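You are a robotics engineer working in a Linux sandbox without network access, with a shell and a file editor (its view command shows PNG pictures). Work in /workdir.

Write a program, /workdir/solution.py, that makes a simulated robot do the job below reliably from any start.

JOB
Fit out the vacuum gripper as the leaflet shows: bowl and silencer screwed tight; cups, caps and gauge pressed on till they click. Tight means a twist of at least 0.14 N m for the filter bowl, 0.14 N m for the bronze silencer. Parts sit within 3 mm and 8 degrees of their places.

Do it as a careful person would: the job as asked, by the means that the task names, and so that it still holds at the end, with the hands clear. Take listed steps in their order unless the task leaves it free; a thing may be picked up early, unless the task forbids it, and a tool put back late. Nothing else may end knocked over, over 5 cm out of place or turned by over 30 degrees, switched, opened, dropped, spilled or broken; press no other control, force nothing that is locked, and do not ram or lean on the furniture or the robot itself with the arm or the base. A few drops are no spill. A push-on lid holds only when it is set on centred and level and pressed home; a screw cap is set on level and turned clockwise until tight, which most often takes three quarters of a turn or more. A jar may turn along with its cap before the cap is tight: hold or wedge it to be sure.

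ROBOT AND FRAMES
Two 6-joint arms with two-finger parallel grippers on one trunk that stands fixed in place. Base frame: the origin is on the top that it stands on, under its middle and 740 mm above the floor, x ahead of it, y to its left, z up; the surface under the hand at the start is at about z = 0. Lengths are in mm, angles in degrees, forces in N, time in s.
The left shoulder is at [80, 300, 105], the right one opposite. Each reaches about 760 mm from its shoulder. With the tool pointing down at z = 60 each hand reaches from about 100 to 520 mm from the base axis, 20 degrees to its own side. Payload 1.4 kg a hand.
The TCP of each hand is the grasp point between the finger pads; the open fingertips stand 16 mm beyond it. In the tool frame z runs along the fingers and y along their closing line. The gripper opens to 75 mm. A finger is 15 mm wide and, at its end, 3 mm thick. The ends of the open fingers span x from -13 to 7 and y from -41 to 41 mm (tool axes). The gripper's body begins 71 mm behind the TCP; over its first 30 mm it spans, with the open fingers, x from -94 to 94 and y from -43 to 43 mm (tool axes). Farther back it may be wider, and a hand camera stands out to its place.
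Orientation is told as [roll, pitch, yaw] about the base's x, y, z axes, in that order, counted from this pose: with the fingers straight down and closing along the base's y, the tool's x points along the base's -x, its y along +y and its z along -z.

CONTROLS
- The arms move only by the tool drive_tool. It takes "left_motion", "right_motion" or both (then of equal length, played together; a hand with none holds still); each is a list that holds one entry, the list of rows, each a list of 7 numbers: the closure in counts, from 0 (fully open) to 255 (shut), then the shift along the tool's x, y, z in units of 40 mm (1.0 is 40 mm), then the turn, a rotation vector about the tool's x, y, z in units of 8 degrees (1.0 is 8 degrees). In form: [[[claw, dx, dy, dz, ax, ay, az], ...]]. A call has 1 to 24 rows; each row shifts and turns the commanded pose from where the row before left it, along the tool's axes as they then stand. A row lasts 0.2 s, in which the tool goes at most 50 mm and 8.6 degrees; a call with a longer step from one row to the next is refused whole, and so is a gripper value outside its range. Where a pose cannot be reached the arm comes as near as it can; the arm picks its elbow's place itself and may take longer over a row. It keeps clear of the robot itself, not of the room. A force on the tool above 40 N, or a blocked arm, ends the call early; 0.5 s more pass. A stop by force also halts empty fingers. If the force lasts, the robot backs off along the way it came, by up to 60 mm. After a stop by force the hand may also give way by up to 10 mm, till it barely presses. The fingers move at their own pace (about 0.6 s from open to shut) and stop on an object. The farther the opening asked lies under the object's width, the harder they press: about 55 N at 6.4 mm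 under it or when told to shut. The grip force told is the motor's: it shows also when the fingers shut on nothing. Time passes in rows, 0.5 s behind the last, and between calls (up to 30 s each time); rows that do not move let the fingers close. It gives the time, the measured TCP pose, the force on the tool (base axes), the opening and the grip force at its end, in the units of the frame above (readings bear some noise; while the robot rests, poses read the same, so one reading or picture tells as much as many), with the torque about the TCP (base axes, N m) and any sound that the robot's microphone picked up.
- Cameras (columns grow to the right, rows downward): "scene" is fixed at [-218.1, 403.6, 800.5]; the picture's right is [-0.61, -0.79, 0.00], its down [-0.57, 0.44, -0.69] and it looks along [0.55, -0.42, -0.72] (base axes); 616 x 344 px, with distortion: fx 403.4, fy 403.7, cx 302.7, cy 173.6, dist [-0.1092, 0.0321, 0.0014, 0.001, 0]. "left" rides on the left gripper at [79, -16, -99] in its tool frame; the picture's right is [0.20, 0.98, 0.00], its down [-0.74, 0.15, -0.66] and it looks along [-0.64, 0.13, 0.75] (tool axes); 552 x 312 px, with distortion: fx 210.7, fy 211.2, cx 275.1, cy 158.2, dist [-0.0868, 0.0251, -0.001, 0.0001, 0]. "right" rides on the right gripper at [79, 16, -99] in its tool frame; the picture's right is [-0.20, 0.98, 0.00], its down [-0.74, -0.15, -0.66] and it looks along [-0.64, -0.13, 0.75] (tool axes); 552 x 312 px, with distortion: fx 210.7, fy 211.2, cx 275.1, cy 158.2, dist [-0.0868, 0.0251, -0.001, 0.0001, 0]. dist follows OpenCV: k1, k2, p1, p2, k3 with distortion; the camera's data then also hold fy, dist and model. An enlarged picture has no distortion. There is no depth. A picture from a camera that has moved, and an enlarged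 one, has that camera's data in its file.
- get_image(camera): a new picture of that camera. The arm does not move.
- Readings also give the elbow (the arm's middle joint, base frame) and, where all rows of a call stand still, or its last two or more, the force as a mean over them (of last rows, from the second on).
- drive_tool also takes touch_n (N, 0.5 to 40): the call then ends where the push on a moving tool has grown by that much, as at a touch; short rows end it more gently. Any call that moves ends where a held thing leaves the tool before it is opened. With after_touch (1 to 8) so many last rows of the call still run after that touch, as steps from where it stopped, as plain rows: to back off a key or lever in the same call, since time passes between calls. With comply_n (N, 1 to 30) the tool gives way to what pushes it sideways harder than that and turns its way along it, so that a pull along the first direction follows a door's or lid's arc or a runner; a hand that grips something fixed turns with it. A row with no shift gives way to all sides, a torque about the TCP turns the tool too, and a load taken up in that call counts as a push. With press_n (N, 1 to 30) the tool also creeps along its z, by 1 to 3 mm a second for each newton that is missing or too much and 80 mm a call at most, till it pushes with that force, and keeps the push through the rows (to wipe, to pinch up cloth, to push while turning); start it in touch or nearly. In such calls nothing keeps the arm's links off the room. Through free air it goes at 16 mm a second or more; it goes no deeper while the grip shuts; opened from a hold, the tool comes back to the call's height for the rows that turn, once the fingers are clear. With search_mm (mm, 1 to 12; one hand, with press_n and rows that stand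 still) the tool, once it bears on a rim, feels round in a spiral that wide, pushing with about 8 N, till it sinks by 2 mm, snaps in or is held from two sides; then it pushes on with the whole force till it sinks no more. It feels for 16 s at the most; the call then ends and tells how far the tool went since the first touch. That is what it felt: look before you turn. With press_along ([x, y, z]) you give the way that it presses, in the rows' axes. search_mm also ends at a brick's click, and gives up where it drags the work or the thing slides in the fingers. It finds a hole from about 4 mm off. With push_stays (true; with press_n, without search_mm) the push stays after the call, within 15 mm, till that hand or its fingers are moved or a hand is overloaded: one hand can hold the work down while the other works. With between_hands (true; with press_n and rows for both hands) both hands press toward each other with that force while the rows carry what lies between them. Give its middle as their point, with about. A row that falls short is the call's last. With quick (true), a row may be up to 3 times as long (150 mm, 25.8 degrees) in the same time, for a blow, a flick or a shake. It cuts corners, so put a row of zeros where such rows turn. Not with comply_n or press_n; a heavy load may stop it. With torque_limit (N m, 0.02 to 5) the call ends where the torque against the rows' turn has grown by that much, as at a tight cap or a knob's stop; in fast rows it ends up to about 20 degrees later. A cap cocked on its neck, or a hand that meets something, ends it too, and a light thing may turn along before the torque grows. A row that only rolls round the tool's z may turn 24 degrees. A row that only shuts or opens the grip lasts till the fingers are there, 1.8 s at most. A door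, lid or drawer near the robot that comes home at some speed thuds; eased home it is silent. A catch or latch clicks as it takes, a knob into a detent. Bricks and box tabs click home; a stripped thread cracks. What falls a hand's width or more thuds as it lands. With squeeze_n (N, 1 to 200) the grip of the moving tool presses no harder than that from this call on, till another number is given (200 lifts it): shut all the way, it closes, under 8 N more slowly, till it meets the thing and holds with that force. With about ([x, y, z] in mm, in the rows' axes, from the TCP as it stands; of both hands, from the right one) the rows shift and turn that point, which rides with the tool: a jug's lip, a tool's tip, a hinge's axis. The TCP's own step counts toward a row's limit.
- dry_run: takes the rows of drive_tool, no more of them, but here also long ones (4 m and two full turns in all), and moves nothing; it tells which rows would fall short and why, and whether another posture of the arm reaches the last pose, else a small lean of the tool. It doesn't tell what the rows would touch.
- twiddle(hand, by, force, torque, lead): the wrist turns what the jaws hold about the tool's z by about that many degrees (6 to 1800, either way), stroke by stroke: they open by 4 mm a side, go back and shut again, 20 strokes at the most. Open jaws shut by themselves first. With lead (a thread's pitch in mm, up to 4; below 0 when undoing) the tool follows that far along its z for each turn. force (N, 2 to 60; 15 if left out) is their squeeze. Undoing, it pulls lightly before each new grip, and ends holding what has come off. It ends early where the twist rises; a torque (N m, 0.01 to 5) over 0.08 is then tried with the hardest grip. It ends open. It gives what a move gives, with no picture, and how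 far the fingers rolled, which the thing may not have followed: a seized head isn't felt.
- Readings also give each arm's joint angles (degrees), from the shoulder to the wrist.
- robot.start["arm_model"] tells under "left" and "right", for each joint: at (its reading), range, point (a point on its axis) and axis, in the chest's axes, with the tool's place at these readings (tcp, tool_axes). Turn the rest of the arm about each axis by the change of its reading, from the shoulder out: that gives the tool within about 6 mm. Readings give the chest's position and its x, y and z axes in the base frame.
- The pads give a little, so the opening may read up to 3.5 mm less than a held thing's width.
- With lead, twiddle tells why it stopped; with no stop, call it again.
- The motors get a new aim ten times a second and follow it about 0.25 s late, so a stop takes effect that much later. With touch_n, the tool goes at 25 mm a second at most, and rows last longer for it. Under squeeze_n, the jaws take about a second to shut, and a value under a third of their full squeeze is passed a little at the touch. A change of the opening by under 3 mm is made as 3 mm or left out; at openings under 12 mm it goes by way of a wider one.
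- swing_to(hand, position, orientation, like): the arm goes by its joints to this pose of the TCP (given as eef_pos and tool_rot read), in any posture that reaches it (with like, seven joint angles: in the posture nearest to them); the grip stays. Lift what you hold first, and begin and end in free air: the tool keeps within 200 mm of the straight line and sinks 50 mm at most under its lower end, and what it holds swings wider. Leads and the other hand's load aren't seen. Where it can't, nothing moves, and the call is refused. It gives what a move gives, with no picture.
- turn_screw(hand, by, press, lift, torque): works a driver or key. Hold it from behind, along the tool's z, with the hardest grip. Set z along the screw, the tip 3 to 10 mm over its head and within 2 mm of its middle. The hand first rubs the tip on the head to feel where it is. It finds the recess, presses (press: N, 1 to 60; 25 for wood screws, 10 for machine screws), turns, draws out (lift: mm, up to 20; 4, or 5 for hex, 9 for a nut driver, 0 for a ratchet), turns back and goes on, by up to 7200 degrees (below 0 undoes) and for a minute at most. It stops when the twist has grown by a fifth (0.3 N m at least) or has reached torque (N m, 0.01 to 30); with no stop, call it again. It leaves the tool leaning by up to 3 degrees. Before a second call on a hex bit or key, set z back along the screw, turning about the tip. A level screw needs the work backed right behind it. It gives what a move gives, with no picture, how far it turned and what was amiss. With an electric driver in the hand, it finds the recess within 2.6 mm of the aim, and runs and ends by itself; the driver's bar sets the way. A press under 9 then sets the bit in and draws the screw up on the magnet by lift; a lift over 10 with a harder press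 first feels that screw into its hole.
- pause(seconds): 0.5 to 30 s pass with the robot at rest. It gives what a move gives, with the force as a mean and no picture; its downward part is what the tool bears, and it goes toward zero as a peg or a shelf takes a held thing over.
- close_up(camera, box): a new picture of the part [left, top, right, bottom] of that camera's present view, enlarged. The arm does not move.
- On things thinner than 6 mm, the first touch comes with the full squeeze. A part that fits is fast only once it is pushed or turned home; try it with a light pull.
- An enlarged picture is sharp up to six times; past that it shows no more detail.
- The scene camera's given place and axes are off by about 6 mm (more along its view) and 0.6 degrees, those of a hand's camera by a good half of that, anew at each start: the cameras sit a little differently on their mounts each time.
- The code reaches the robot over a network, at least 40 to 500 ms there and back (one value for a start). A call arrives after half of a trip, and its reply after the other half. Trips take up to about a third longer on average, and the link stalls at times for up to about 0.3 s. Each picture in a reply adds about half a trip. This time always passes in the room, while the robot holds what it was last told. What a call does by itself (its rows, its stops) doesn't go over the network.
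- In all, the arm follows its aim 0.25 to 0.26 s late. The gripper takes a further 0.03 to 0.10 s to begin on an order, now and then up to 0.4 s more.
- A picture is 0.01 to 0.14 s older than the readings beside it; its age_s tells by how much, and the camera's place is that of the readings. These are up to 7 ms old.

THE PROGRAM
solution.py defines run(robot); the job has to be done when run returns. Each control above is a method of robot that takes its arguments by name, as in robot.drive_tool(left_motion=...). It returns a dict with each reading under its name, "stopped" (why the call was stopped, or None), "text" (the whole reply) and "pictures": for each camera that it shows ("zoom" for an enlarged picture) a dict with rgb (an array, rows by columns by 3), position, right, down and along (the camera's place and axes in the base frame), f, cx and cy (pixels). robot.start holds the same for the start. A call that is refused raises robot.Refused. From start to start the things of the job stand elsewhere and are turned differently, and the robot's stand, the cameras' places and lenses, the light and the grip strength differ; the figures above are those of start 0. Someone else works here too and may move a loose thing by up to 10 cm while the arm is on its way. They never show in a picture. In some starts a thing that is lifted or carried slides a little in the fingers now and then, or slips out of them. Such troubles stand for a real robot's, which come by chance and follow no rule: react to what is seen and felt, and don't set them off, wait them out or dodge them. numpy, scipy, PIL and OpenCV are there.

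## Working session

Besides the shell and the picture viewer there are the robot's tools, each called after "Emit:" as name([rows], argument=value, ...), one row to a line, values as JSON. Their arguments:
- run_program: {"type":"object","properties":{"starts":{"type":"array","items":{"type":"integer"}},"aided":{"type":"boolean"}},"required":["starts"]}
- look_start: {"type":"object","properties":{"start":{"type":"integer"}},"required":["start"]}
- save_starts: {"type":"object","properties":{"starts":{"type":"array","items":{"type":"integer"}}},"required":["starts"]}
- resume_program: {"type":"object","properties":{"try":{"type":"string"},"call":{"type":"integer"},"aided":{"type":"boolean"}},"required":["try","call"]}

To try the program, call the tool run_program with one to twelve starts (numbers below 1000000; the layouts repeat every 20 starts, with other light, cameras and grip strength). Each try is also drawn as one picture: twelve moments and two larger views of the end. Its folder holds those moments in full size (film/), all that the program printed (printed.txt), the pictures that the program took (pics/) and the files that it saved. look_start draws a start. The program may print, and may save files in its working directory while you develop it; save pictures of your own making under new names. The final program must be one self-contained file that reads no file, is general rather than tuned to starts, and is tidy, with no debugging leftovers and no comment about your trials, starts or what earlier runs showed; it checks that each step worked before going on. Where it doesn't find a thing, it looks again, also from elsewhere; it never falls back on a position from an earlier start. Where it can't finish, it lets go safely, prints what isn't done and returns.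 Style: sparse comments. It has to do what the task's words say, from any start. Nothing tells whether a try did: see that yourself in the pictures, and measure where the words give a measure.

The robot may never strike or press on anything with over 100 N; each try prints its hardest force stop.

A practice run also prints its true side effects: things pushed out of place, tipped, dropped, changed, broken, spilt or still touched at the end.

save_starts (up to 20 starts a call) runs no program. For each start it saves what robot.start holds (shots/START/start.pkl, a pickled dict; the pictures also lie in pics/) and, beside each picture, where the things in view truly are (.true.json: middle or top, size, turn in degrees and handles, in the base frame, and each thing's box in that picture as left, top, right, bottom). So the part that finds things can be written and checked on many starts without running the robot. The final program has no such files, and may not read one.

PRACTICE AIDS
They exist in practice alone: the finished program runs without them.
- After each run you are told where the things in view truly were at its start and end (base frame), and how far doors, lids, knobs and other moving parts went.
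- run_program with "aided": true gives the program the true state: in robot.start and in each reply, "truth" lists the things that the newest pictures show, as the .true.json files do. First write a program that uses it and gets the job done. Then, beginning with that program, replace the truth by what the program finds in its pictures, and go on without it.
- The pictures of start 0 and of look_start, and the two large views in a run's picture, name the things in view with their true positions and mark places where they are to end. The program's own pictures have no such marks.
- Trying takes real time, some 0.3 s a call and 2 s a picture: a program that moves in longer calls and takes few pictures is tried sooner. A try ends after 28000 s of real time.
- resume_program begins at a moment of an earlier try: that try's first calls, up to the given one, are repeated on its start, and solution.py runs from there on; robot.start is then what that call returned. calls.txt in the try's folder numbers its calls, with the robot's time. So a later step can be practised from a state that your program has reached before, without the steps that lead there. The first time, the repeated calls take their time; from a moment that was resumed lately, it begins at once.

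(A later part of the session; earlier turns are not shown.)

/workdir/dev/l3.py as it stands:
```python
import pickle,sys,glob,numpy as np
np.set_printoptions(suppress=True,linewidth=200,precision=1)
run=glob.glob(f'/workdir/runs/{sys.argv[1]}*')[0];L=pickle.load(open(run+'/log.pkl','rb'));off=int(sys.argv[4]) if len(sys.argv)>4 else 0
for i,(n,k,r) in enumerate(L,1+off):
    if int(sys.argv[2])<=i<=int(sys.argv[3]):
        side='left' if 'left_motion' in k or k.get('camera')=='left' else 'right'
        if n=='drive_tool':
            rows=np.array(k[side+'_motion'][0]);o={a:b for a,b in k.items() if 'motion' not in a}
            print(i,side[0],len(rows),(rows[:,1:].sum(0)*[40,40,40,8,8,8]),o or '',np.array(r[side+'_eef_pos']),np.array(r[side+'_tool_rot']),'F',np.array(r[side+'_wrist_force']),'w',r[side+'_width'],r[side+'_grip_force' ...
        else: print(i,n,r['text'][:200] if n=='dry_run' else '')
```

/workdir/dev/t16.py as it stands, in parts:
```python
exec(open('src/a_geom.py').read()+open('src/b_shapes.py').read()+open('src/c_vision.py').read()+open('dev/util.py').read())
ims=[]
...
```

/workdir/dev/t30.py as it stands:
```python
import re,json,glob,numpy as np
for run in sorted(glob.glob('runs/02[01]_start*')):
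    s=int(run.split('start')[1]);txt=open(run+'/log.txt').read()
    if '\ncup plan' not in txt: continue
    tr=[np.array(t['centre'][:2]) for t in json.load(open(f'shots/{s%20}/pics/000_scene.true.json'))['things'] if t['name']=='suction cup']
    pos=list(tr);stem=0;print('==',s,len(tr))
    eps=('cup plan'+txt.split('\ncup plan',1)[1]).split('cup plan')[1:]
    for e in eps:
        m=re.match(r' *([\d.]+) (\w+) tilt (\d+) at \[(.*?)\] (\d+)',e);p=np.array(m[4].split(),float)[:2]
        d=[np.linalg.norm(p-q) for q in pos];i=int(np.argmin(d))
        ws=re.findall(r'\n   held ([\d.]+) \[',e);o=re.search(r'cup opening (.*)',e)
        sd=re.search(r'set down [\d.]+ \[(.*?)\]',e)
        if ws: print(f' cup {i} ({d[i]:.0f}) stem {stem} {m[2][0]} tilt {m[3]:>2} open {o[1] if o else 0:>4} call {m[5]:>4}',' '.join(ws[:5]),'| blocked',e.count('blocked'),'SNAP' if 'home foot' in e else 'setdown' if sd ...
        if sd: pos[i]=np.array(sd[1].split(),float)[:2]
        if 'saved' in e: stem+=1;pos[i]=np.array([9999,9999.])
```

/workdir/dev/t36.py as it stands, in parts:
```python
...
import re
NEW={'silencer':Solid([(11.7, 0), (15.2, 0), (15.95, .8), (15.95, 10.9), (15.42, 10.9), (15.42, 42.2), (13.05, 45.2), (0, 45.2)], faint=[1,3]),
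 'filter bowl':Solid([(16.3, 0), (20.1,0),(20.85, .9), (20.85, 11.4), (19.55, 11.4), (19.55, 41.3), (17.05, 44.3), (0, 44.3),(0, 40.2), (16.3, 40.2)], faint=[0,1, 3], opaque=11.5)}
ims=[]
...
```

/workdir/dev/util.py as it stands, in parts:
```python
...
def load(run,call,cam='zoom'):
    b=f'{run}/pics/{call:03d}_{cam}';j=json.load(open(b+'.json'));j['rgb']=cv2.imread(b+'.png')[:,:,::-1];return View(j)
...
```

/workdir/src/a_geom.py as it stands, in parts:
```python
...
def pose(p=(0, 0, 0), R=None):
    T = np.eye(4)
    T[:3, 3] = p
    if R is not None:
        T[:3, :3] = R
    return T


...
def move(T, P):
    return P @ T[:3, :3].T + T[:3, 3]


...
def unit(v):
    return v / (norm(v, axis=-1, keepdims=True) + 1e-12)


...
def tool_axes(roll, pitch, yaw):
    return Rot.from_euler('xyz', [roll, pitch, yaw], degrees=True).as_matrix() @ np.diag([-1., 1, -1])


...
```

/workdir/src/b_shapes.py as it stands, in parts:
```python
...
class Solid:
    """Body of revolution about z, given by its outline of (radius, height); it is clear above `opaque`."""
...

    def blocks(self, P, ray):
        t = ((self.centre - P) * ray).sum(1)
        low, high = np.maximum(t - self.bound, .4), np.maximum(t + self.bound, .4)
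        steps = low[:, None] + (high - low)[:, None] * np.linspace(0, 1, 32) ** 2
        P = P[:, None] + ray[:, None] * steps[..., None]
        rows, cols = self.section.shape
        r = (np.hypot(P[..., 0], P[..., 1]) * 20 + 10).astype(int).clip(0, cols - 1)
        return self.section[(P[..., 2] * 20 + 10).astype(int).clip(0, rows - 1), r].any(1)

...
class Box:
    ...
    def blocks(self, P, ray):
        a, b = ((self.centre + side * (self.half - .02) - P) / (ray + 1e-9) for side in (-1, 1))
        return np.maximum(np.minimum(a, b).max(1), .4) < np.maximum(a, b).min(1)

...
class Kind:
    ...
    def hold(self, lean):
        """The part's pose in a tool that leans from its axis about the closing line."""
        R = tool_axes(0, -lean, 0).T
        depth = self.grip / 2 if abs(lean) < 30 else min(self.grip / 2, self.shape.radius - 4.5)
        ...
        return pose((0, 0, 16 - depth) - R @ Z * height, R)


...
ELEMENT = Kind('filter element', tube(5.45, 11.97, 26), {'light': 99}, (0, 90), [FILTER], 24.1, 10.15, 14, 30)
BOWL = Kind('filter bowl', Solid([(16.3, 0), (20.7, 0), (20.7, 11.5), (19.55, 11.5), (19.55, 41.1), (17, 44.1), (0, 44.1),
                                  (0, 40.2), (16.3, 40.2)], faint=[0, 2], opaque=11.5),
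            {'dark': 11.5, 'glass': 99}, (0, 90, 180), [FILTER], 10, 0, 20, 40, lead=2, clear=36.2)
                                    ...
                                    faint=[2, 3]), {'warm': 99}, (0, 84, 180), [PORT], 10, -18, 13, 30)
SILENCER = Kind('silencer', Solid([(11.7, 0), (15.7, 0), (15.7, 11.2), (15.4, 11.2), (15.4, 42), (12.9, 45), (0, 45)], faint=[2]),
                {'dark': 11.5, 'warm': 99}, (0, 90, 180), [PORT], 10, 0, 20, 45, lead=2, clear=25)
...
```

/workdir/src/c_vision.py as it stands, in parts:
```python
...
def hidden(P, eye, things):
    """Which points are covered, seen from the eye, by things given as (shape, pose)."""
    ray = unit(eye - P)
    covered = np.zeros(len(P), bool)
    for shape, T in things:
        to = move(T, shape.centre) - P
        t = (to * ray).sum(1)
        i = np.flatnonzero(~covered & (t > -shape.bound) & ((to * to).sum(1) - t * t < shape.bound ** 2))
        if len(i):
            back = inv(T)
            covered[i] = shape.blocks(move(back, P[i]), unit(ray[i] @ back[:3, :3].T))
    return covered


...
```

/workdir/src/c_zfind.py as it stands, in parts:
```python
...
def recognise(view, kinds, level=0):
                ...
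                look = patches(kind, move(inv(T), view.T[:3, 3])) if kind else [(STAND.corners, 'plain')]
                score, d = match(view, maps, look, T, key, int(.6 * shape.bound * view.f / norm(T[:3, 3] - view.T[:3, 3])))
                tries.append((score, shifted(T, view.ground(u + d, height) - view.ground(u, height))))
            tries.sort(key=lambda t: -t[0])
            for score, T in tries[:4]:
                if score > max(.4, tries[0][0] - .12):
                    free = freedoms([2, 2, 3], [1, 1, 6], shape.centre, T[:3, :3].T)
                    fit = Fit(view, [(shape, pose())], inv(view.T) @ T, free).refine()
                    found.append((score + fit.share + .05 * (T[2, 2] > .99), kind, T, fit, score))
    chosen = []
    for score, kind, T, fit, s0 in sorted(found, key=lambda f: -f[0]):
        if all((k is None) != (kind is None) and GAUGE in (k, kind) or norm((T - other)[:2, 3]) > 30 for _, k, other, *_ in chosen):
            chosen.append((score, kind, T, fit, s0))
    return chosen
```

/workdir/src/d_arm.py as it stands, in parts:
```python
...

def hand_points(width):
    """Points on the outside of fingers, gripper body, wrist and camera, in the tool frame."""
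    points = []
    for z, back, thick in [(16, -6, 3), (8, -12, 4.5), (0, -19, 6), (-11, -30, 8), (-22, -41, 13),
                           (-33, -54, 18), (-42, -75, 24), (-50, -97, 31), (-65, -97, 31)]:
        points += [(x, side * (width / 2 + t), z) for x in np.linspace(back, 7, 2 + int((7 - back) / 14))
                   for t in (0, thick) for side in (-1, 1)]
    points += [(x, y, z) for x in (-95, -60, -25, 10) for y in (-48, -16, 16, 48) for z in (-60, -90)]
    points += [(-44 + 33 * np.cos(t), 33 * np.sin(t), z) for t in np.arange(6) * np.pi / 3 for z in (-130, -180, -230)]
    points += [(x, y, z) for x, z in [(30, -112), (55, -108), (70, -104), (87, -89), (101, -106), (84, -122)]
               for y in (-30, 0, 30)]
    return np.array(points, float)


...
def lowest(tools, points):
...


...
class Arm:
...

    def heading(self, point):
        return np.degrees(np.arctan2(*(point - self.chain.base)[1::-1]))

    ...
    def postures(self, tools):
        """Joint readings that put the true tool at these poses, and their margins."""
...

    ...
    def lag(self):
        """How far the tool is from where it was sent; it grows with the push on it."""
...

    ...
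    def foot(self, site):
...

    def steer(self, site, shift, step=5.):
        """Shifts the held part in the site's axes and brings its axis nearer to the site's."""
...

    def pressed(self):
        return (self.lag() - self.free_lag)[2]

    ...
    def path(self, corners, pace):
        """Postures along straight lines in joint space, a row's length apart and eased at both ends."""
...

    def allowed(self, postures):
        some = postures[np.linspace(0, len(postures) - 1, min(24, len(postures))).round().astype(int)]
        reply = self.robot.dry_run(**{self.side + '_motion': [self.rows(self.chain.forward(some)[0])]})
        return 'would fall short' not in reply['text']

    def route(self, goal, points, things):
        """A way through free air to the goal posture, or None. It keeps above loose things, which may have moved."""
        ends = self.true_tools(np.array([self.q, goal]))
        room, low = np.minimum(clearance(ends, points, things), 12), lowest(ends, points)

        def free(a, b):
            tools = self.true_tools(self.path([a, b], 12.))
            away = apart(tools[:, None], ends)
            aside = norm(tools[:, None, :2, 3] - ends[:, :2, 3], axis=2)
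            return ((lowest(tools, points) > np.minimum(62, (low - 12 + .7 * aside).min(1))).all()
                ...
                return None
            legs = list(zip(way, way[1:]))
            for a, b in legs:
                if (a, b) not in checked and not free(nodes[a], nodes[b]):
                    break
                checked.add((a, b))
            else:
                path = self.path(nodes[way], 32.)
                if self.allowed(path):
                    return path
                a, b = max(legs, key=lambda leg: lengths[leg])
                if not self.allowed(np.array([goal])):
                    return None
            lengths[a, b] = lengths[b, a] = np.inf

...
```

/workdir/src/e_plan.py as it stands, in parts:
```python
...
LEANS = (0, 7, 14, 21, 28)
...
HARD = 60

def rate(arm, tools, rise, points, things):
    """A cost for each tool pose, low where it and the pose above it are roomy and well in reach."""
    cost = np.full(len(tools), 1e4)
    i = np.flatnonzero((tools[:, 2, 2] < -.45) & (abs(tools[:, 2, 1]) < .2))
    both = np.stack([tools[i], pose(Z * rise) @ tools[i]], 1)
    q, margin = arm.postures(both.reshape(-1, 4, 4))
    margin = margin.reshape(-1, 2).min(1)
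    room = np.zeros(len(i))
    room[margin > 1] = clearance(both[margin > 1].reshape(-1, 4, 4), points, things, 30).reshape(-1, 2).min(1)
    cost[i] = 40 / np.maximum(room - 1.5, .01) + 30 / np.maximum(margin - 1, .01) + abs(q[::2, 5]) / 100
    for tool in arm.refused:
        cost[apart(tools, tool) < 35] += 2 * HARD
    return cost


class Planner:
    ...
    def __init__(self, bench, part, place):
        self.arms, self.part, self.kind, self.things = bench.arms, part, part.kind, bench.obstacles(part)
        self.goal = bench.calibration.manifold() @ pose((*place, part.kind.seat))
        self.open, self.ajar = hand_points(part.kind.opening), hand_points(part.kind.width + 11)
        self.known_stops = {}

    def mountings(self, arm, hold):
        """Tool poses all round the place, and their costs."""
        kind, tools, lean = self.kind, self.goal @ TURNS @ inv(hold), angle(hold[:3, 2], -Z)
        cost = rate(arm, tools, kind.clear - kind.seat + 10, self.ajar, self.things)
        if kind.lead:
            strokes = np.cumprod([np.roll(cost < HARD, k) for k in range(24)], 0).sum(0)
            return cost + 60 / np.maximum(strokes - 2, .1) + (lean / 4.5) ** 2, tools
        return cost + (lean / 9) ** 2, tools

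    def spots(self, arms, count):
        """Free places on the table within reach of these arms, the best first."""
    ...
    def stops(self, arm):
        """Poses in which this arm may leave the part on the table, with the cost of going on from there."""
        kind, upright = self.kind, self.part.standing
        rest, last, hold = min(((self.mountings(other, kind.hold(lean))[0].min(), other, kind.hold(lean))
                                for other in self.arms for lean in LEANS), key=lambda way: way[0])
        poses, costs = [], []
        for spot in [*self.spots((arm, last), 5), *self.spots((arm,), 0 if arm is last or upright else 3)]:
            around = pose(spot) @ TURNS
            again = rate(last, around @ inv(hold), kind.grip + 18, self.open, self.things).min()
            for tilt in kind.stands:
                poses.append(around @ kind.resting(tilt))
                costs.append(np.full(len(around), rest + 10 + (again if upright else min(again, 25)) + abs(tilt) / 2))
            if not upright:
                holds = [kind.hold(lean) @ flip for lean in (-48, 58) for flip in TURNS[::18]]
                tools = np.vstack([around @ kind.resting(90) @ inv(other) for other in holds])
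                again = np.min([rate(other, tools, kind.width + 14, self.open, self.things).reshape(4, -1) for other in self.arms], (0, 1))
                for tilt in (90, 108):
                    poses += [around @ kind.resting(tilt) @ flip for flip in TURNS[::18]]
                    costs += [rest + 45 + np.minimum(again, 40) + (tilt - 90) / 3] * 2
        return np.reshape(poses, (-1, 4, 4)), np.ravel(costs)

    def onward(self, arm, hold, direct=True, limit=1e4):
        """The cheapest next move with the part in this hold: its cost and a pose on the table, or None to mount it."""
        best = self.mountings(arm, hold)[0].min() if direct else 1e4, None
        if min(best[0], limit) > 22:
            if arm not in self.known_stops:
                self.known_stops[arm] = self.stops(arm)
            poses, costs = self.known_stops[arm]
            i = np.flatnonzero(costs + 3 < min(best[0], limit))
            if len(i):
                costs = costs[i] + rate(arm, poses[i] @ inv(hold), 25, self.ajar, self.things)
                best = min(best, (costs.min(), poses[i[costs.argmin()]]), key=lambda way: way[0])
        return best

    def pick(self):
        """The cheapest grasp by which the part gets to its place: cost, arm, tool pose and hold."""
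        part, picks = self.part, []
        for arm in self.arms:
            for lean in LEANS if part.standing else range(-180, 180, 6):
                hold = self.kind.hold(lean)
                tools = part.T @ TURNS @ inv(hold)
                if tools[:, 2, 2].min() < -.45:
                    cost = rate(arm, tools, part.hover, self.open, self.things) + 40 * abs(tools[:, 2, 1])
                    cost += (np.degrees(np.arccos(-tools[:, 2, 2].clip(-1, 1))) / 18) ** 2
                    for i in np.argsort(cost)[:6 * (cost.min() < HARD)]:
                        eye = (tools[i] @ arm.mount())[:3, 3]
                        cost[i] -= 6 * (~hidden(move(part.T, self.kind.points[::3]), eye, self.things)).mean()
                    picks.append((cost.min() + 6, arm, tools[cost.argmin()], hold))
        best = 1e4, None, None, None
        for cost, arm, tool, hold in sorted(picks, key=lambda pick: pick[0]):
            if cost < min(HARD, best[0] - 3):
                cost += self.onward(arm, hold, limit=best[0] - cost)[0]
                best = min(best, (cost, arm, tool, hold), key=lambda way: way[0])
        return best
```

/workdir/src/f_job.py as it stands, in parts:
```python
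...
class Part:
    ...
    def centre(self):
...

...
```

View /workdir/start0/pics/000_scene.png

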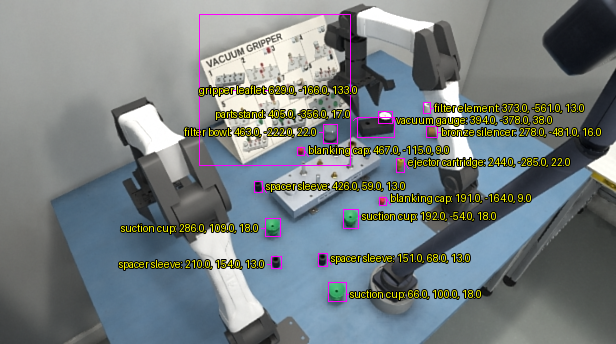

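```bash
cd /workdir; grep -v "stops so far" runs/024_start67/log.txt | cut -c1-260 | tail -40; echo; grep -v "stops so far" runs/023_start67/log.txt | cut -c1-260 | tail -30; python3 dev/t30.py | cut -c1-150 | head -90
```

```text
cup plan 17.5 left tilt 21 at [468.7 201.1  17.1] 742
      [746] loose 0.91 209 [ 0.4  2.4 -0.6 -0.1  0.   0. ]
      [749] loose 0.84 247 [-1.1  0.1  0.6 -0.1 -0.   0. ]
      [755] held 0.70 148 [ 0.4  0.2 -0.2 -0.2  0.1 -0.1]
   held 25.3 [ 0.4  0.2 -0.2 -0.2  0.1 -0.1]
      [759] held 0.80 169 [ 0.  -0.2 -0.  -0.5 -0.  -0.2]
   held 25.3 [ 0.  -0.2 -0.  -0.5 -0.  -0.2]
      [760] manifold 0.76 917 [-0.3 -1.7  0.8 -0.2 -0.3  0. ]
      [762] manifold 0.75 947 [-0.6 -1.1 -0.2 -0.1 -0.2 -0. ]
      [764] manifold 0.75 955 [-0.4 -1.4  0.  -0.1 -0.2  0. ]
    aimed foot [ 0.3 -0.1 46.1] lean [-0.   0.1] F [-2.1  3.5 -2.8] tq [-1.  1. -5.] lag [ 1.2  2.  -4.2] w 25.3 t 1032.5
False
    lowered foot [ 0.1 -0.4 40.1] lean [-0.4  0.3] F [-1.9  2.5 -0.9] tq [ 3.  1. -1.] lag [0.3 0.8 4.5] w 25.3 t 1038.6
    open 32 foot [ 0.1 -0.3 38.1] lean [-0.2  0.1] F [-0.8  2.1 -0.6] tq [-1.  1. -2.] lag [0.4 0.8 2.5] w 32.5 t 1039.6
    soft foot [ 0.1 -0.3 38.1] lean [-0.2  0.1] F [-1.9  2.2 -0.4] tq [-1.  1. -3.] lag [0.4 0.8 2.5] w 32.5 t 1040.9
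      [775] held 0.72 169 [-0.1  1.4 -1.5  2.1 -1.6  0.8]
    seen foot [ 0.9  0.9 36.5] lean [-2.8 -0.5] F [-1.9  2.2 -0.4] tq [-1.  1. -3.] lag [0.4 0.8 2.5] w 32.5 t 1040.9
    open 36 foot [ 0.8  0.7 36.5] lean [-2.8 -0.6] F [-1.9  1.7 -0.4] tq [-4. -1. -1.] lag [0.2 0.6 2.5] w 36.5 t 1043.0
    soft foot [ 0.8  0.8 36.5] lean [-2.9 -0.6] F [-2.   1.6 -0.7] tq [-4.  4.  3.] lag [0.2 0.6 2.5] w 36.5 t 1044.2
      [778] held 0.87 236 [-1.  -1.  -6.2 -2.2  2.  -0.9]
    seen foot [-0.3  0.7 30.3] lean [ 0.1 -0.2] F [-2.   1.6 -0.7] tq [-4.  4.  3.] lag [0.2 0.6 2.5] w 36.5 t 1044.2
    open 40 foot [ 0.2  0.4 25.2] lean [ 0.3 -0.4] F [ 2.4 -2.1  1.3] tq [ 3. -2. -4.] lag [ 0.9  0.2 -2.5] w 39.5 t 1045.8
    soft foot [ 0.1  0.4 25. ] lean [ 0.3 -0.4] F [ 1.7 -0.9  0.9] tq [ 1.  2. -1.] lag [ 0.8  0.2 -2.7] w 39.5 t 1047.0
      [781] held 0.89 242 [-0.3  0.   5.3 -0.3 -0.4 -0.1]
    seen foot [-0.1  0.6 30.3] lean [0.2 0.1] F [ 1.7 -0.9  0.9] tq [ 1.  2. -1.] lag [ 0.8  0.2 -2.7] w 39.5 t 1047.0
    down foot [-1.4  1.  23.1] lean [ 0.4 -0.1] F [ 2.1 -2.3  1.4] tq [ 0.  4. -3.] lag [-0.3  0.5 -3.9] w 39.5 t 1049.0
    shut foot [-1.   2.4 24.2] lean [ 0.3 -0.3] F [-0.2  0.5  0.3] tq [4. 3. 1.] lag [-0.   1.8 -2.8] w 32.8 t 1051.5
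      [785] held 0.89 200 [ 1.4 -1.1  7.   0.4 -1.   0.1]
    seen foot [-0.6  0.7 31.2] lean [-0.7  0.1] F [-0.2  0.5  0.3] tq [4. 3. 1.] lag [-0.   1.8 -2.8] w 32.8 t 1051.5

cup plan 17.5 left tilt 21 at [468.7 201.1  17.1] 742
      [746] loose 0.91 210 [-0.1  3.6 -1.5  0.   0.1 -0. ]
      [749] loose 0.84 249 [-0.5 -0.9  1.6 -0.1 -0.   0. ]
      [755] held 0.70 147 [ 0.2 -0.6 -0.1 -1.4  0.5 -0.5]
   held 26.0 [ 0.2 -0.6 -0.1 -1.4  0.5 -0.5]
      [759] held 0.82 172 [-0.3 -0.1  0.1 -0.2  0.1 -0.1]
   held 26.0 [-0.3 -0.1  0.1 -0.2  0.1 -0.1]
      [760] manifold 0.75 906 [-0.6 -1.5  0.7 -0.2 -0.2  0. ]
      [762] manifold 0.70 881 [-1.4 -1.2 -0.2 -0.1 -0.2  0. ]
      [764] manifold 0.72 926 [-0.7 -1.3 -0.1 -0.1 -0.2 -0. ]
    aimed foot [-0.5 -0.2 45.6] lean [0.3 0. ] F [-0.6  1.6 -1. ] tq [ 0.  0. -4.] lag [ 0.2  1.4 -3. ] w 26.0 t 1032.4
False
    lowered foot [-0.3 -1.  40.1] lean [-0.4  0.3] F [0.  0.7 0.7] tq [-1.  1. -3.] lag [-0.  -0.2  6.3] w 26.0 t 1038.5
saved w at call 771 t 1038.5
      [772] held 0.82 175 [-0.1  0.   0.1 -0.1  0.1 -0. ]
    soft foot [ 0.6 -0.5 40.3] lean [-0.4  0.4] F [ 1.4 -3.1  2.5] tq [7. 2. 2.] lag [0.9 0.2 6.4] w 25.7 t 1040.7
    soft foot [ 1.4 -0.2 38.9] lean [-0.5  0.4] F [-4.9  4.1 -1.3] tq [ 1. -1. -1.] lag [1.6 0.5 5. ] w 27.0 t 1042.6
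      [775] held 0.86 184 [-0.8  0.5 -0.   0.8  1.1  0.3]
    seen foot [ 1.3  0.7 38.8] lean [-0.4 -0.9] F [-4.9  4.1 -1.3] tq [ 1. -1. -1.] lag [1.6 0.5 5. ] w 27.0 t 1042.6
    down foot [ 1.7  0.2 38.9] lean [-0.8 -0.3] F [-3.   2.9  1.2] tq [-3.  0.  5.] lag [ 1.7 -0.1  7.9] w 27.5 t 1046.3
    down foot [ 1.9 -0.7 38.9] lean [-0.8 -0.2] F [-2.5  3.8  0.2] tq [-3. -4. -1.] lag [ 1.7 -1.  10.8] w 27.5 t 1047.3
    down foot [ 2.6 -0.8 38.9] lean [-0.2  0.4] F [ 5.1 -4.2  7.3] tq [ 8. -1.  0.] lag [ 2.6 -0.9 13.9] w 27.5 t 1049.5
      [779] held 0.78 181 [-2.   0.1  0.1  0.5  2.8  0.2]
    seen foot [ 1.4  0.8 39. ] lean [ 1.3 -2. ] F [ 5.1 -4.2  7.3] tq [ 8. -1.  0.] lag [ 2.6 -0.9 13.9] w 27.5 t 1049.5
== 41 4
 cup 2 (3) stem 0 l tilt  7 open    0 call  810 25.8 25.8 | blocked 0 SNAP
 cup 3 (11) stem 1 l tilt 14 open    0 call  840 25.2 30.9 | blocked 0 SNAP
 cup 0 (5) stem 2 l tilt  7 open    0 call  874 25.8 29.1 | blocked 0 SNAP
 cup 1 (1) stem 3 l tilt  0 open    0 call  904 25.8 30.0 | blocked 0 SNAP
== 59 4
 cup 2 (16) stem 0 l tilt 14 open    0 call  623 25.8 25.8 31.9 | blocked 0 FAIL
 cup 2 (1) stem 0 l tilt 14 open    0 call  676 25.2 25.2 | blocked 0 SNAP
 cup 1 (18) stem 1 r tilt 21 open    0 call  709 26.3 26.3 31.9 | blocked 0 FAIL
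 cup 3 (20) stem 1 l tilt 21 open    0 call  782 25.5 29.1 | blocked 0 SNAP
 cup 0 (17) stem 2 l tilt 14 open    0 call  817 25.8 29.1 | blocked 0 SNAP
 cup 1 (29) stem 3 l tilt 47 open    0 call  852 25.2 28.8 | blocked 0 SNAP
== 60 4
 cup 2 (12) stem 0 r tilt  7 open    0 call  712 25.7 25.7 | blocked 0 SNAP
 cup 1 (9) stem 1 r tilt  0 open   31 call  747 30.6 30.6 30.6 31.5 | blocked 1 FAIL
 cup 1 (0) stem 1 r tilt  7 open   31 call  809 30.1 31.7 | blocked 0 SNAP
 cup 0 (9) stem 2 r tilt  7 open 29.5 call  845 28.2 32.3 | blocked 0 SNAP
 cup 3 (16) stem 3 l tilt 28 open   28 call  882 28.4 30.8 32.8 | blocked 1 SNAP
== 62 4
 cup 2 (11) stem 0 l tilt 14 open 29.5 call  929 28.8 28.8 28.8 28.8 28.8 | blocked 8 FAIL
 cup 3 (20) stem 0 l tilt 14 open 29.5 call 1049 28.6 28.6 28.6 28.6 28.6 | blocked 8 FAIL
 cup 0 (7) stem 0 l tilt 14 open 29.5 call 1181 28.7 28.7 28.7 28.8 28.8 | blocked 8 FAIL
 cup 1 (14) stem 0 l tilt 14 open 29.5 call 1301 29.5 31.6 | blocked 0 SNAP
 cup 2 (19) stem 1 l tilt  7 open   28 call 1345 28.0 28.0 | blocked 0 setdown
 cup 2 (19) stem 1 r tilt 47 open   28 call 1369 27.4 27.4 27.4 27.4 27.4 | blocked 8 FAIL
 cup 3 (21) stem 1 l tilt  7 open   28 call 1528 28.1 28.1 | blocked 0 setdown
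 cup 0 (117) stem 1 l tilt  1 open   28 call 1562 26.9 26.9 | blocked 0 setdown
 cup 3 (4) stem 1 r tilt  5 open   28 call 1626 26.9 27.0 | blocked 0 setdown
 cup 2 (35) stem 1 l tilt 24 open   28 call 1658 26.7 26.7 | blocked 0 setdown
 cup 0 (11) stem 1 r tilt 47 open   28 call 1683 27.2 32.1 32.8 | blocked 1 SNAP
 cup 2 (67) stem 2 l tilt 24 open    0 call 1759 23.2 23.2 | blocked 0 setdown
== 64 4
 cup 1 (4) stem 0 r tilt 14 open   31 call  705 30.2 32.3 | blocked 0 SNAP
 cup 0 (6) stem 1 r tilt  7 open 29.5 call  742 29.8 29.8 29.6 30.6 | blocked 1 FAIL
 cup 0 (1) stem 1 r tilt  7 open 29.5 call  807 29.8 29.8 31.5 | blocked 0 FAIL
 cup 0 (1) stem 1 r tilt  7 open 29.5 call  852 28.1 28.1 27.9 | blocked 1 SNAP
 cup 2 (15) stem 2 l tilt 21 open   28 call  899 27.6 27.6 27.7 27.7 27.6 | blocked 7 FAIL
 cup 3 (16) stem 2 r tilt 21 open   28 call 1038 28.7 32.9 33.8 | blocked 1 SNAP
 cup 2 (7) stem 3 r tilt 47 open    0 call 1093 25.8 31.2 33.1 32.5 | blocked 1 FAIL
 cup 2 (5) stem 3 r tilt  7 open    0 call 1155 25.6 30.8 | blocked 0 SNAP
== 65 4
 cup 0 (5) stem 0 l tilt 14 open    0 call  763 25.7 25.7 32.3 | blocked 1 SNAP
 cup 2 (17) stem 1 l tilt 28 open   31 call  817 29.4 29.4 29.4 29.4 29.4 | blocked 8 FAIL
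 cup 1 (14) stem 1 l tilt 28 open   31 call  952 30.0 30.0 30.0 30.0 30.0 | blocked 8 FAIL
 cup 1 (4) stem 1 r tilt 14 open   31 call 1069 29.4 29.4 29.4 31.4 | blocked 2 SNAP
 cup 3 (14) stem 2 l tilt 14 open 29.5 call 1131 29.0 31.0 | blocked 0 SNAP
 cup 2 (36) stem 3 l tilt 47 open   28 call 1176 28.1 32.3 | blocked 0 SNAP
== 66 4
 cup 0 (3) stem 0 r tilt 14 open 29.5 call  833 28.7 28.7 20.5 | blocked 0 FAIL
 cup 0 (0) stem 0 r tilt 14 open 29.5 call  889 28.7 28.7 28.7 28.7 28.4 | blocked 8 FAIL
 cup 0 (6) stem 0 r tilt 14 open 29.5 call 1017 28.4 28.4 28.4 28.4 28.4 | blocked 8 FAIL
 cup 0 (5) stem 0 r tilt 14 open 29.5 call 1133 28.7 28.7 28.4 28.4 28.4 | blocked 8 FAIL
 cup 3 (7) stem 0 r tilt 14 open 29.5 call 1262 28.4 28.4 28.4 28.4 28.4 | blocked 8 FAIL
 cup 3 (3) stem 0 r tilt 14 open 29.5 call 1374 30.0 30.0 30.0 30.0 30.0 | blocked 8 FAIL
 cup 2 (10) stem 0 l tilt 21 open 29.5 call 1507 29.7 29.7 29.7 29.7 29.7 | blocked 6 FAIL
 cup 1 (11) stem 0 l tilt 21 open 29.5 call 1647 29.4 31.7 | blocked 0 SNAP
 cup 0 (35) stem 1 r tilt 47 open   28 call 1716 28.1 28.1 28.1 28.1 28.1 | blocked 4 FAIL
 cup 2 (11) stem 1 r tilt 47 open   28 call 1816 28.1 28.1 28.1 28.1 28.1 | blocked 7 FAIL
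 cup 2 (16) stem 1 r tilt 29 open   28 call 1959 27.7 27.7 | blocked 0 setdown
 cup 2 (3) stem 1 r tilt 14 open   28 call 1982 28.1 28.1 28.1 28.1 28.1 | blocked 4 FAIL
 cup 2 (2) stem 1 r tilt 14 open   28 call 2076 28.4 28.4 28.4 28.4 28.4 | blocked 8 FAIL
 cup 0 (17) stem 1 r tilt 47 open   28 call 2205 28.1 28.1 28.1 28.1 28.1 | blocked 8 FAIL
 cup 0 (14) stem 1 r tilt 47 open   28 call 2341 28.7 28.7 28.7 28.4 28.4 | blocked 3 FAIL
 cup 0 (3) stem 1 r tilt  7 open   28 call 2434 28.4 28.4 20.5 | blocked 0 FAIL
 cup 0 (0) stem 1 r tilt 14 open   28 call 2491 28.4 28.4 28.4 28.4 28.4 | blocked 6 FAIL
 cup 3 (19) stem 1 l tilt 47 open   28 call 2616 28.1 28.1 | blocked 0 setdown
== 67 4
 cup 2 (5) stem 0 l tilt 14 open   31 call  702 29.8 29.6 | blocked 0 SNAP
 cup 0 (16) stem 1 l tilt 21 open 29.5 call  742 29.9 29.9 29.9 29.9 29.9 | blocked 7 FAIL
 cup 1 (11) stem 1 l tilt 21 open 29.5 call  908 28.3 28.3 28.3 28.3 28.3 | blocked 5 FAIL
 cup 3 (10) stem 1 l tilt 28 open 29.5 call 1033 28.9 31.4 | blocked 0 SNAP
 cup 1 (9) stem 2 r tilt 47 open   28 call 1077 28.2 28.2 28.2 28.2 27.8 | blocked 3 FAIL
 cup 1 (15) stem 2 r tilt 47 open   28 call 1167 28.8 28.8 28.8 | blocked 1 SNAP
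 cup 0 (48) stem 3 r tilt 36 open    0 call 1223 24.6 24.6 | blocked 0 setdown
 cup 0 (4) stem 3 r tilt  7 open    0 call 1247 25.4 28.9 32.4 | blocked 1 SNAP
== 68 4
 cup 3 (8) stem 0 r tilt 14 open   28 call  708 28.6 28.6 28.6 28.4 28.4 | blocked 8 FAIL
 cup 3 (4) stem 0 r tilt 14 open   28 call  826 28.3 28.3 28.3 28.3 28.3 | blocked 8 FAIL
 cup 3 (2) stem 0 r tilt 14 open   28 call  946 28.6 28.6 28.6 32.4 | blocked 2 SNAP
 cup 2 (10) stem 1 r tilt 14 open    0 call 1005 26.3 26.3 26.3 26.3 26.3 | blocked 6 FAIL
 cup 1 (8) stem 1 r tilt 14 open    0 call 1119 25.7 29.9 | blocked 0 SNAP
 cup 0 (9) stem 2 l tilt 21 open   31 call 1157 30.1 32.2 | blocked 0 SNAP
 cup 2 (15) stem 3 l tilt 29 open 29.5 call 1203 29.8 29.8 | blocked 0 setdown
 cup 2 (4) stem 3 r tilt  7 open 29.5 call 1229 28.8 32.9 | blocked 0 SNAP
== 69 4
 cup 3 (14) stem 0 l tilt 14 open 29.5 call  704 28.4 28.4 28.4 28.4 28.3 | blocked 8 FAIL
 cup 1 (21) stem 0 l tilt 14 open 29.5 call  828 28.1 31.8 | blocked 0 SNAP
 cup 0 (13) stem 1 r tilt 21 open   28 call  867 28.4 28.4 28.5 28.5 28.5 | blocked 5 FAIL
 cup 2 (9) stem 1 r tilt 21 open   28 call  969 27.9 27.9 27.9 27.8 27.8 | blocked 5 FAIL
 cup 3 (35) stem 1 l tilt 47 open   28 call 1088 28.4 28.4 | blocked 0 setdown
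```

```bash
cd /workdir; python3 dev/l3.py 024 765 786 742 | cut -c1-220; python3 - <<'E'
import pickle
L=pickle.load(open('runs/021_start72/log.pkl','rb'))
n=0
for name,k,r in L:
    if name=='dry_run' and 'short' in r['text']:
        print(len(list(k.values())[0][0]),r['text'][:600]);n+=1
        if n>5: break
for name,k,r in L:
    if name=='dry_run' and 'would fall short' not in r['text']: print(r['text']);break
E
```

```text
765 l 2 [-1.  -0.2 -1.3 -0.2 -0.4  0.1]  [415.9 -47.7 119.9] [  0.5 -19.6 -42.8] F [ 1.7 -0.9 -0.6] w 25.3 9.5  
766 l 2 [-0.6 -0.1 -0.6 -0.  -0.2  0. ]  [416.5 -48.3 122.5] [  0.5 -19.9 -42.9] F [-2.1  3.5 -2.8] w 25.3 8.9  
767 l 2 [ 1.  -0.1  2.3 -0.   0.   0. ]  [416.6 -48.4 122.6] [  0.5 -20.  -42.9] F [-0.7  0.1 -0.6] w 25.3 9.8  
768 l 2 [ 1.1 -0.1  2.2 -0.   0.1  0. ]  [415.9 -49.4 117.9] [  0.6 -19.8 -42.9] F [ 2.2 -1.6  0.4] w 25.3 9.2  
769 l 2 [ 1.2  0.6  2.2  0.  -0.  -0. ]  [415.7 -49.  116.7] [  0.5 -19.8 -42.9] F [ 3.  -1.9  1.4] w 25.3 10.0  
770 l 2 [ 0.9  0.5  2.3 -0.  -0.   0. ]  [415.4 -48.9 116.7] [  0.7 -20.2 -43. ] F [ 5.1 -5.2  3.3] w 25.3 10.5  
771 l 2 [ 0.7  0.   2.3  0.1  0.2 -0. ]  [415.3 -48.7 116.2] [  0.7 -20.6 -42.9] F [ 2.2 -1.9  1.7] w 25.3 9.8  
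772 l 2 [ 0.6  0.   2.3  0.1  0.4 -0. ]  [416.1 -48.5 116.4] [  0.6 -20.4 -42.8] F [-1.9  2.5 -0.9] w 25.3 9.1  
773 l 1 [ 0.  0. -0. -0.  0. -0.]  [416.2 -48.5 114.4] [  0.6 -20.1 -42.8] F [-0.8  2.1 -0.6] w 32.5 0.5  
774 l 3 [-0. -0.  0. -0. -0.  0.]  [416.2 -48.5 114.4] [  0.6 -20.1 -42.8] F [-1.9  2.2 -0.4] w 32.5 1.1  
775 close_up 
776 l 1 [-0. -0.  0. -0. -0.  0.]  [416.  -48.7 114.4] [  0.7 -20.1 -42.9] F [-1.9  1.7 -0.4] w 36.5 0.1  
777 l 3 [ 0.  0.  0. -0.  0. -0.]  [416.  -48.7 114.4] [  0.8 -20.1 -42.9] F [-2.   1.6 -0.7] w 36.5 0.1  
778 close_up 
779 l 1 [ 0. -0.  0.  0.  0.  0.]  [416.7 -49.1 109.4] [  0.7 -19.8 -42.8] F [ 2.4 -2.1  1.3] w 39.5 0.1  
780 l 3 [-0.  0. -0.  0. -0.  0.]  [416.6 -49.1 109.2] [  0.7 -19.8 -42.8] F [ 1.7 -0.9  0.9] w 39.5 0.0  
781 close_up 
782 l 3 [ 2.  -0.1  5.6 -0.1 -0.1  0. ]  [415.4 -48.8 102. ] [  0.7 -19.6 -42.8] F [ 2.1 -2.3  1.4] w 39.5 0.1  
783 l 1 [ 0. -0.  0.  0.  0.  0.] {'squeeze_n': 12} [415.7 -47.5 103.1] [  0.9 -19.5 -42.8] F [ 0.3  0.9 -0.4] w 32.8 10.8  
784 l 3 [ 0.  0.  0. -0.  0. -0.]  [415.7 -47.5 103.1] [  0.9 -19.5 -42.8] F [-0.2  0.5  0.3] w 32.8 11.2  
785 close_up 
every row is in reach
```

```bash
cd /workdir; cp -r src /tmp/src_old; python3 - <<'E'
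import re
def sub(f,a,b,n=1):
    s=open('src/'+f).read()
    assert s.count(a)>=1,(f,a)
    assert n is None or s.count(a)==n,(f,a,s.count(a))
    open('src/'+f,'w').write(s.replace(a,b))
# shapes
sub('b_shapes.py','''    def blocks(self, P, ray):
        t = ((self.centre - P) * ray).sum(1)
        low, high = np.maximum(t - self.bound, .4), np.maximum(t + self.bound, .4)
''','''    def blocks(self, P, ray, far):
        t = ((self.centre - P) * ray).sum(1)
        low, high = np.clip(t - self.bound, .4, far), np.clip(t + self.bound, .4, far)
''')
sub('b_shapes.py','''    def blocks(self, P, ray):
        a, b =''','''    def blocks(self, P, ray, far):
        a, b =''')
sub('b_shapes.py','.4) < np.maximum(a, b).min(1)','.4) < np.minimum(np.maximum(a, b).min(1), far)')
sub('b_shapes.py','''Solid([(16.3, 0), (20.7, 0), (20.7, 11.5), (19.55, 11.5), (19.55, 41.1), (17, 44.1), (0, 44.1),
                                  (0, 40.2), (16.3, 40.2)], faint=[0, 2], opaque=11.5)''','''Solid([(16.3, 0), (20.1, 0), (20.85, .9), (20.85, 11.4), (19.55, 11.4), (19.55, 41.3),
                                  (17.05, 44.3), (0, 44.3), (0, 40.2), (16.3, 40.2)], faint=[0, 1, 3], opaque=11.5)''')
sub('b_shapes.py','''Solid([(11.7, 0), (15.7, 0), (15.7, 11.2), (15.4, 11.2), (15.4, 42), (12.9, 45), (0, 45)], faint=[2]),''','''Solid([(11.7, 0), (15.2, 0), (15.95, .8), (15.95, 10.9), (15.42, 10.9), (15.42, 42.2),
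                                   (13.05, 45.2), (0, 45.2)], faint=[1, 3]),''')
sub('c_vision.py','    ray = unit(eye - P)\n','    ray, far = unit(eye - P), norm(eye - P, axis=1)\n')
sub('c_vision.py','unit(ray[i] @ back[:3, :3].T))','unit(ray[i] @ back[:3, :3].T), far[i])')
sub('c_zfind.py','''.05 * (T[2, 2] > .99), kind, T, fit, score))''','''.05 * (T[2, 2] > .99), kind, T))''')
sub('c_zfind.py','for score, kind, T, fit, s0 in sorted','for score, kind, T in sorted')
sub('c_zfind.py','for _, k, other, *_ in chosen','for _, k, other in chosen')
sub('c_zfind.py','chosen.append((score, kind, T, fit, s0))','chosen.append((score, kind, T))')
# arm
sub('d_arm.py','def hand_points(width):','def hand_points(width, camera_y):')
sub('d_arm.py','''    points += [(x, y, z) for x, z in [(30, -112), (55, -108), (70, -104), (87, -89), (101, -106), (84, -122)]
               for y in (-30, 0, 30)]
''','''    points += [(x, camera_y + y, z) for x, z in [(30, -112), (55, -108), (70, -104), (87, -89), (101, -106), (84, -122)]
               for y in (-22, 0, 22)]
''')
sub('d_arm.py','''    def heading(self, point):''','''    def points(self, width):
        return hand_points(width, self.nominal_mount[1, 3])

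    def heading(self, point):''')
sub('d_arm.py','''    def allowed(self, postures):
        some = postures[np.linspace(0, len(postures) - 1, min(24, len(postures))).round().astype(int)]
''','''    def allowed(self, path, beyond):
        some = np.array([*path[np.linspace(0, len(path) - 1, min(24 - len(beyond), len(path))).round().astype(int)], *beyond])
''')
sub('d_arm.py','''    def route(self, goal, points, things):
        """A way through free air to the goal posture, or None. It keeps above loose things, which may have moved."""''','''    def route(self, goal, beyond, points, things):
        """A way through free air to the goal posture, from where the postures beyond are allowed too; or None.

        It keeps above loose things, which may have moved."""''')
sub('d_arm.py','if self.allowed(path):','if self.allowed(path, beyond):')
sub('d_arm.py','if not self.allowed(np.array([goal])):','if not self.allowed(np.array([goal]), beyond):')
sub('d_arm.py','''    def pressed(self):''','''    def centre(self, site, height, within, slack):
        """Brings the held part's foot to this height over the site, and notes the lag in free air."""
        for _ in range(5):
            error = self.foot(site) - Z * height
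            if norm(error[:2]) < within and abs(error[2]) < slack:
                break
            self.steer(site, -.75 * error)
        self.free_lag = self.lag()

    def pressed(self):''')
# planner
sub('e_plan.py','def rate(arm, tools, rise, points, things):','def rate(arm, tools, rise, opening, things):')
sub('e_plan.py','reshape(-1, 4, 4), points, things, 30)','reshape(-1, 4, 4), arm.points(opening), things, 30)')
sub('e_plan.py','self.open, self.ajar = hand_points(part.kind.opening), hand_points(part.kind.width + 11)','self.open, self.ajar = part.kind.opening, part.kind.width + 11')
sub('e_plan.py','''self.ajar, self.things)
        if kind.lead:''','''self.ajar, self.things) + 100 * max(hold[0, 2] - .1, 0)
        if kind.lead:''')
sub('e_plan.py','''    def onward(self''','''    def aside(self, arm, hold):
        """A last resort that suits any hold: the cost of leaving the part on the table just as it is held, and its pose."""
        tools = np.array([pose(spot, tool_axes(0, -lean, yaw)) for spot in self.spots((arm,), 4)
                          for yaw in range(0, 360, 20) for lean in (0, 25)])
        tools[:, 2, 3] += 5 - lowest(tools, np.vstack([arm.points(self.ajar), move(hold, self.kind.points)]))
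        cost = rate(arm, tools, 25, self.ajar, self.things)
        return 3 * HARD + cost.min(), tools[cost.argmin()] @ hold

    def onward(self''')
sub('e_plan.py','''key=lambda way: way[0])
        return best

    def pick''','''key=lambda way: way[0])
        if min(best[0], limit) > 3 * HARD:
            best = min(best, self.aside(arm, hold), key=lambda way: way[0])
        return best

    def pick''')
sub('e_plan.py','for lean in LEANS if part.standing','for lean in (-28, -14) + LEANS if part.standing')
E
grep -n "hand_points" src/*
```

```text
src/d_arm.py:11:def hand_points(width, camera_y):
src/d_arm.py:147:        return hand_points(width, self.nominal_mount[1, 3])
src/f_job.py:64:            return hand_points(arm.opening)
src/f_job.py:65:        return np.vstack([hand_points(arm.width), move(arm.hold, arm.held.kind.points)])
src/f_job.py:181:            for q, tool, room in zip(VANTAGES, tools, clearance(tools, hand_points(12), things)):
src/f_job.py:292:        if rate(arm, np.array([part.T @ inv(hold)]), part.hover, hand_points(kind.opening), self.obstacles(part))[0] > 2 * HARD:
src/f_job.py:388:        free = rate(arm, tools, 2, hand_points(arm.held.kind.width + 12), self.obstacles()) < HARD / 3
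```

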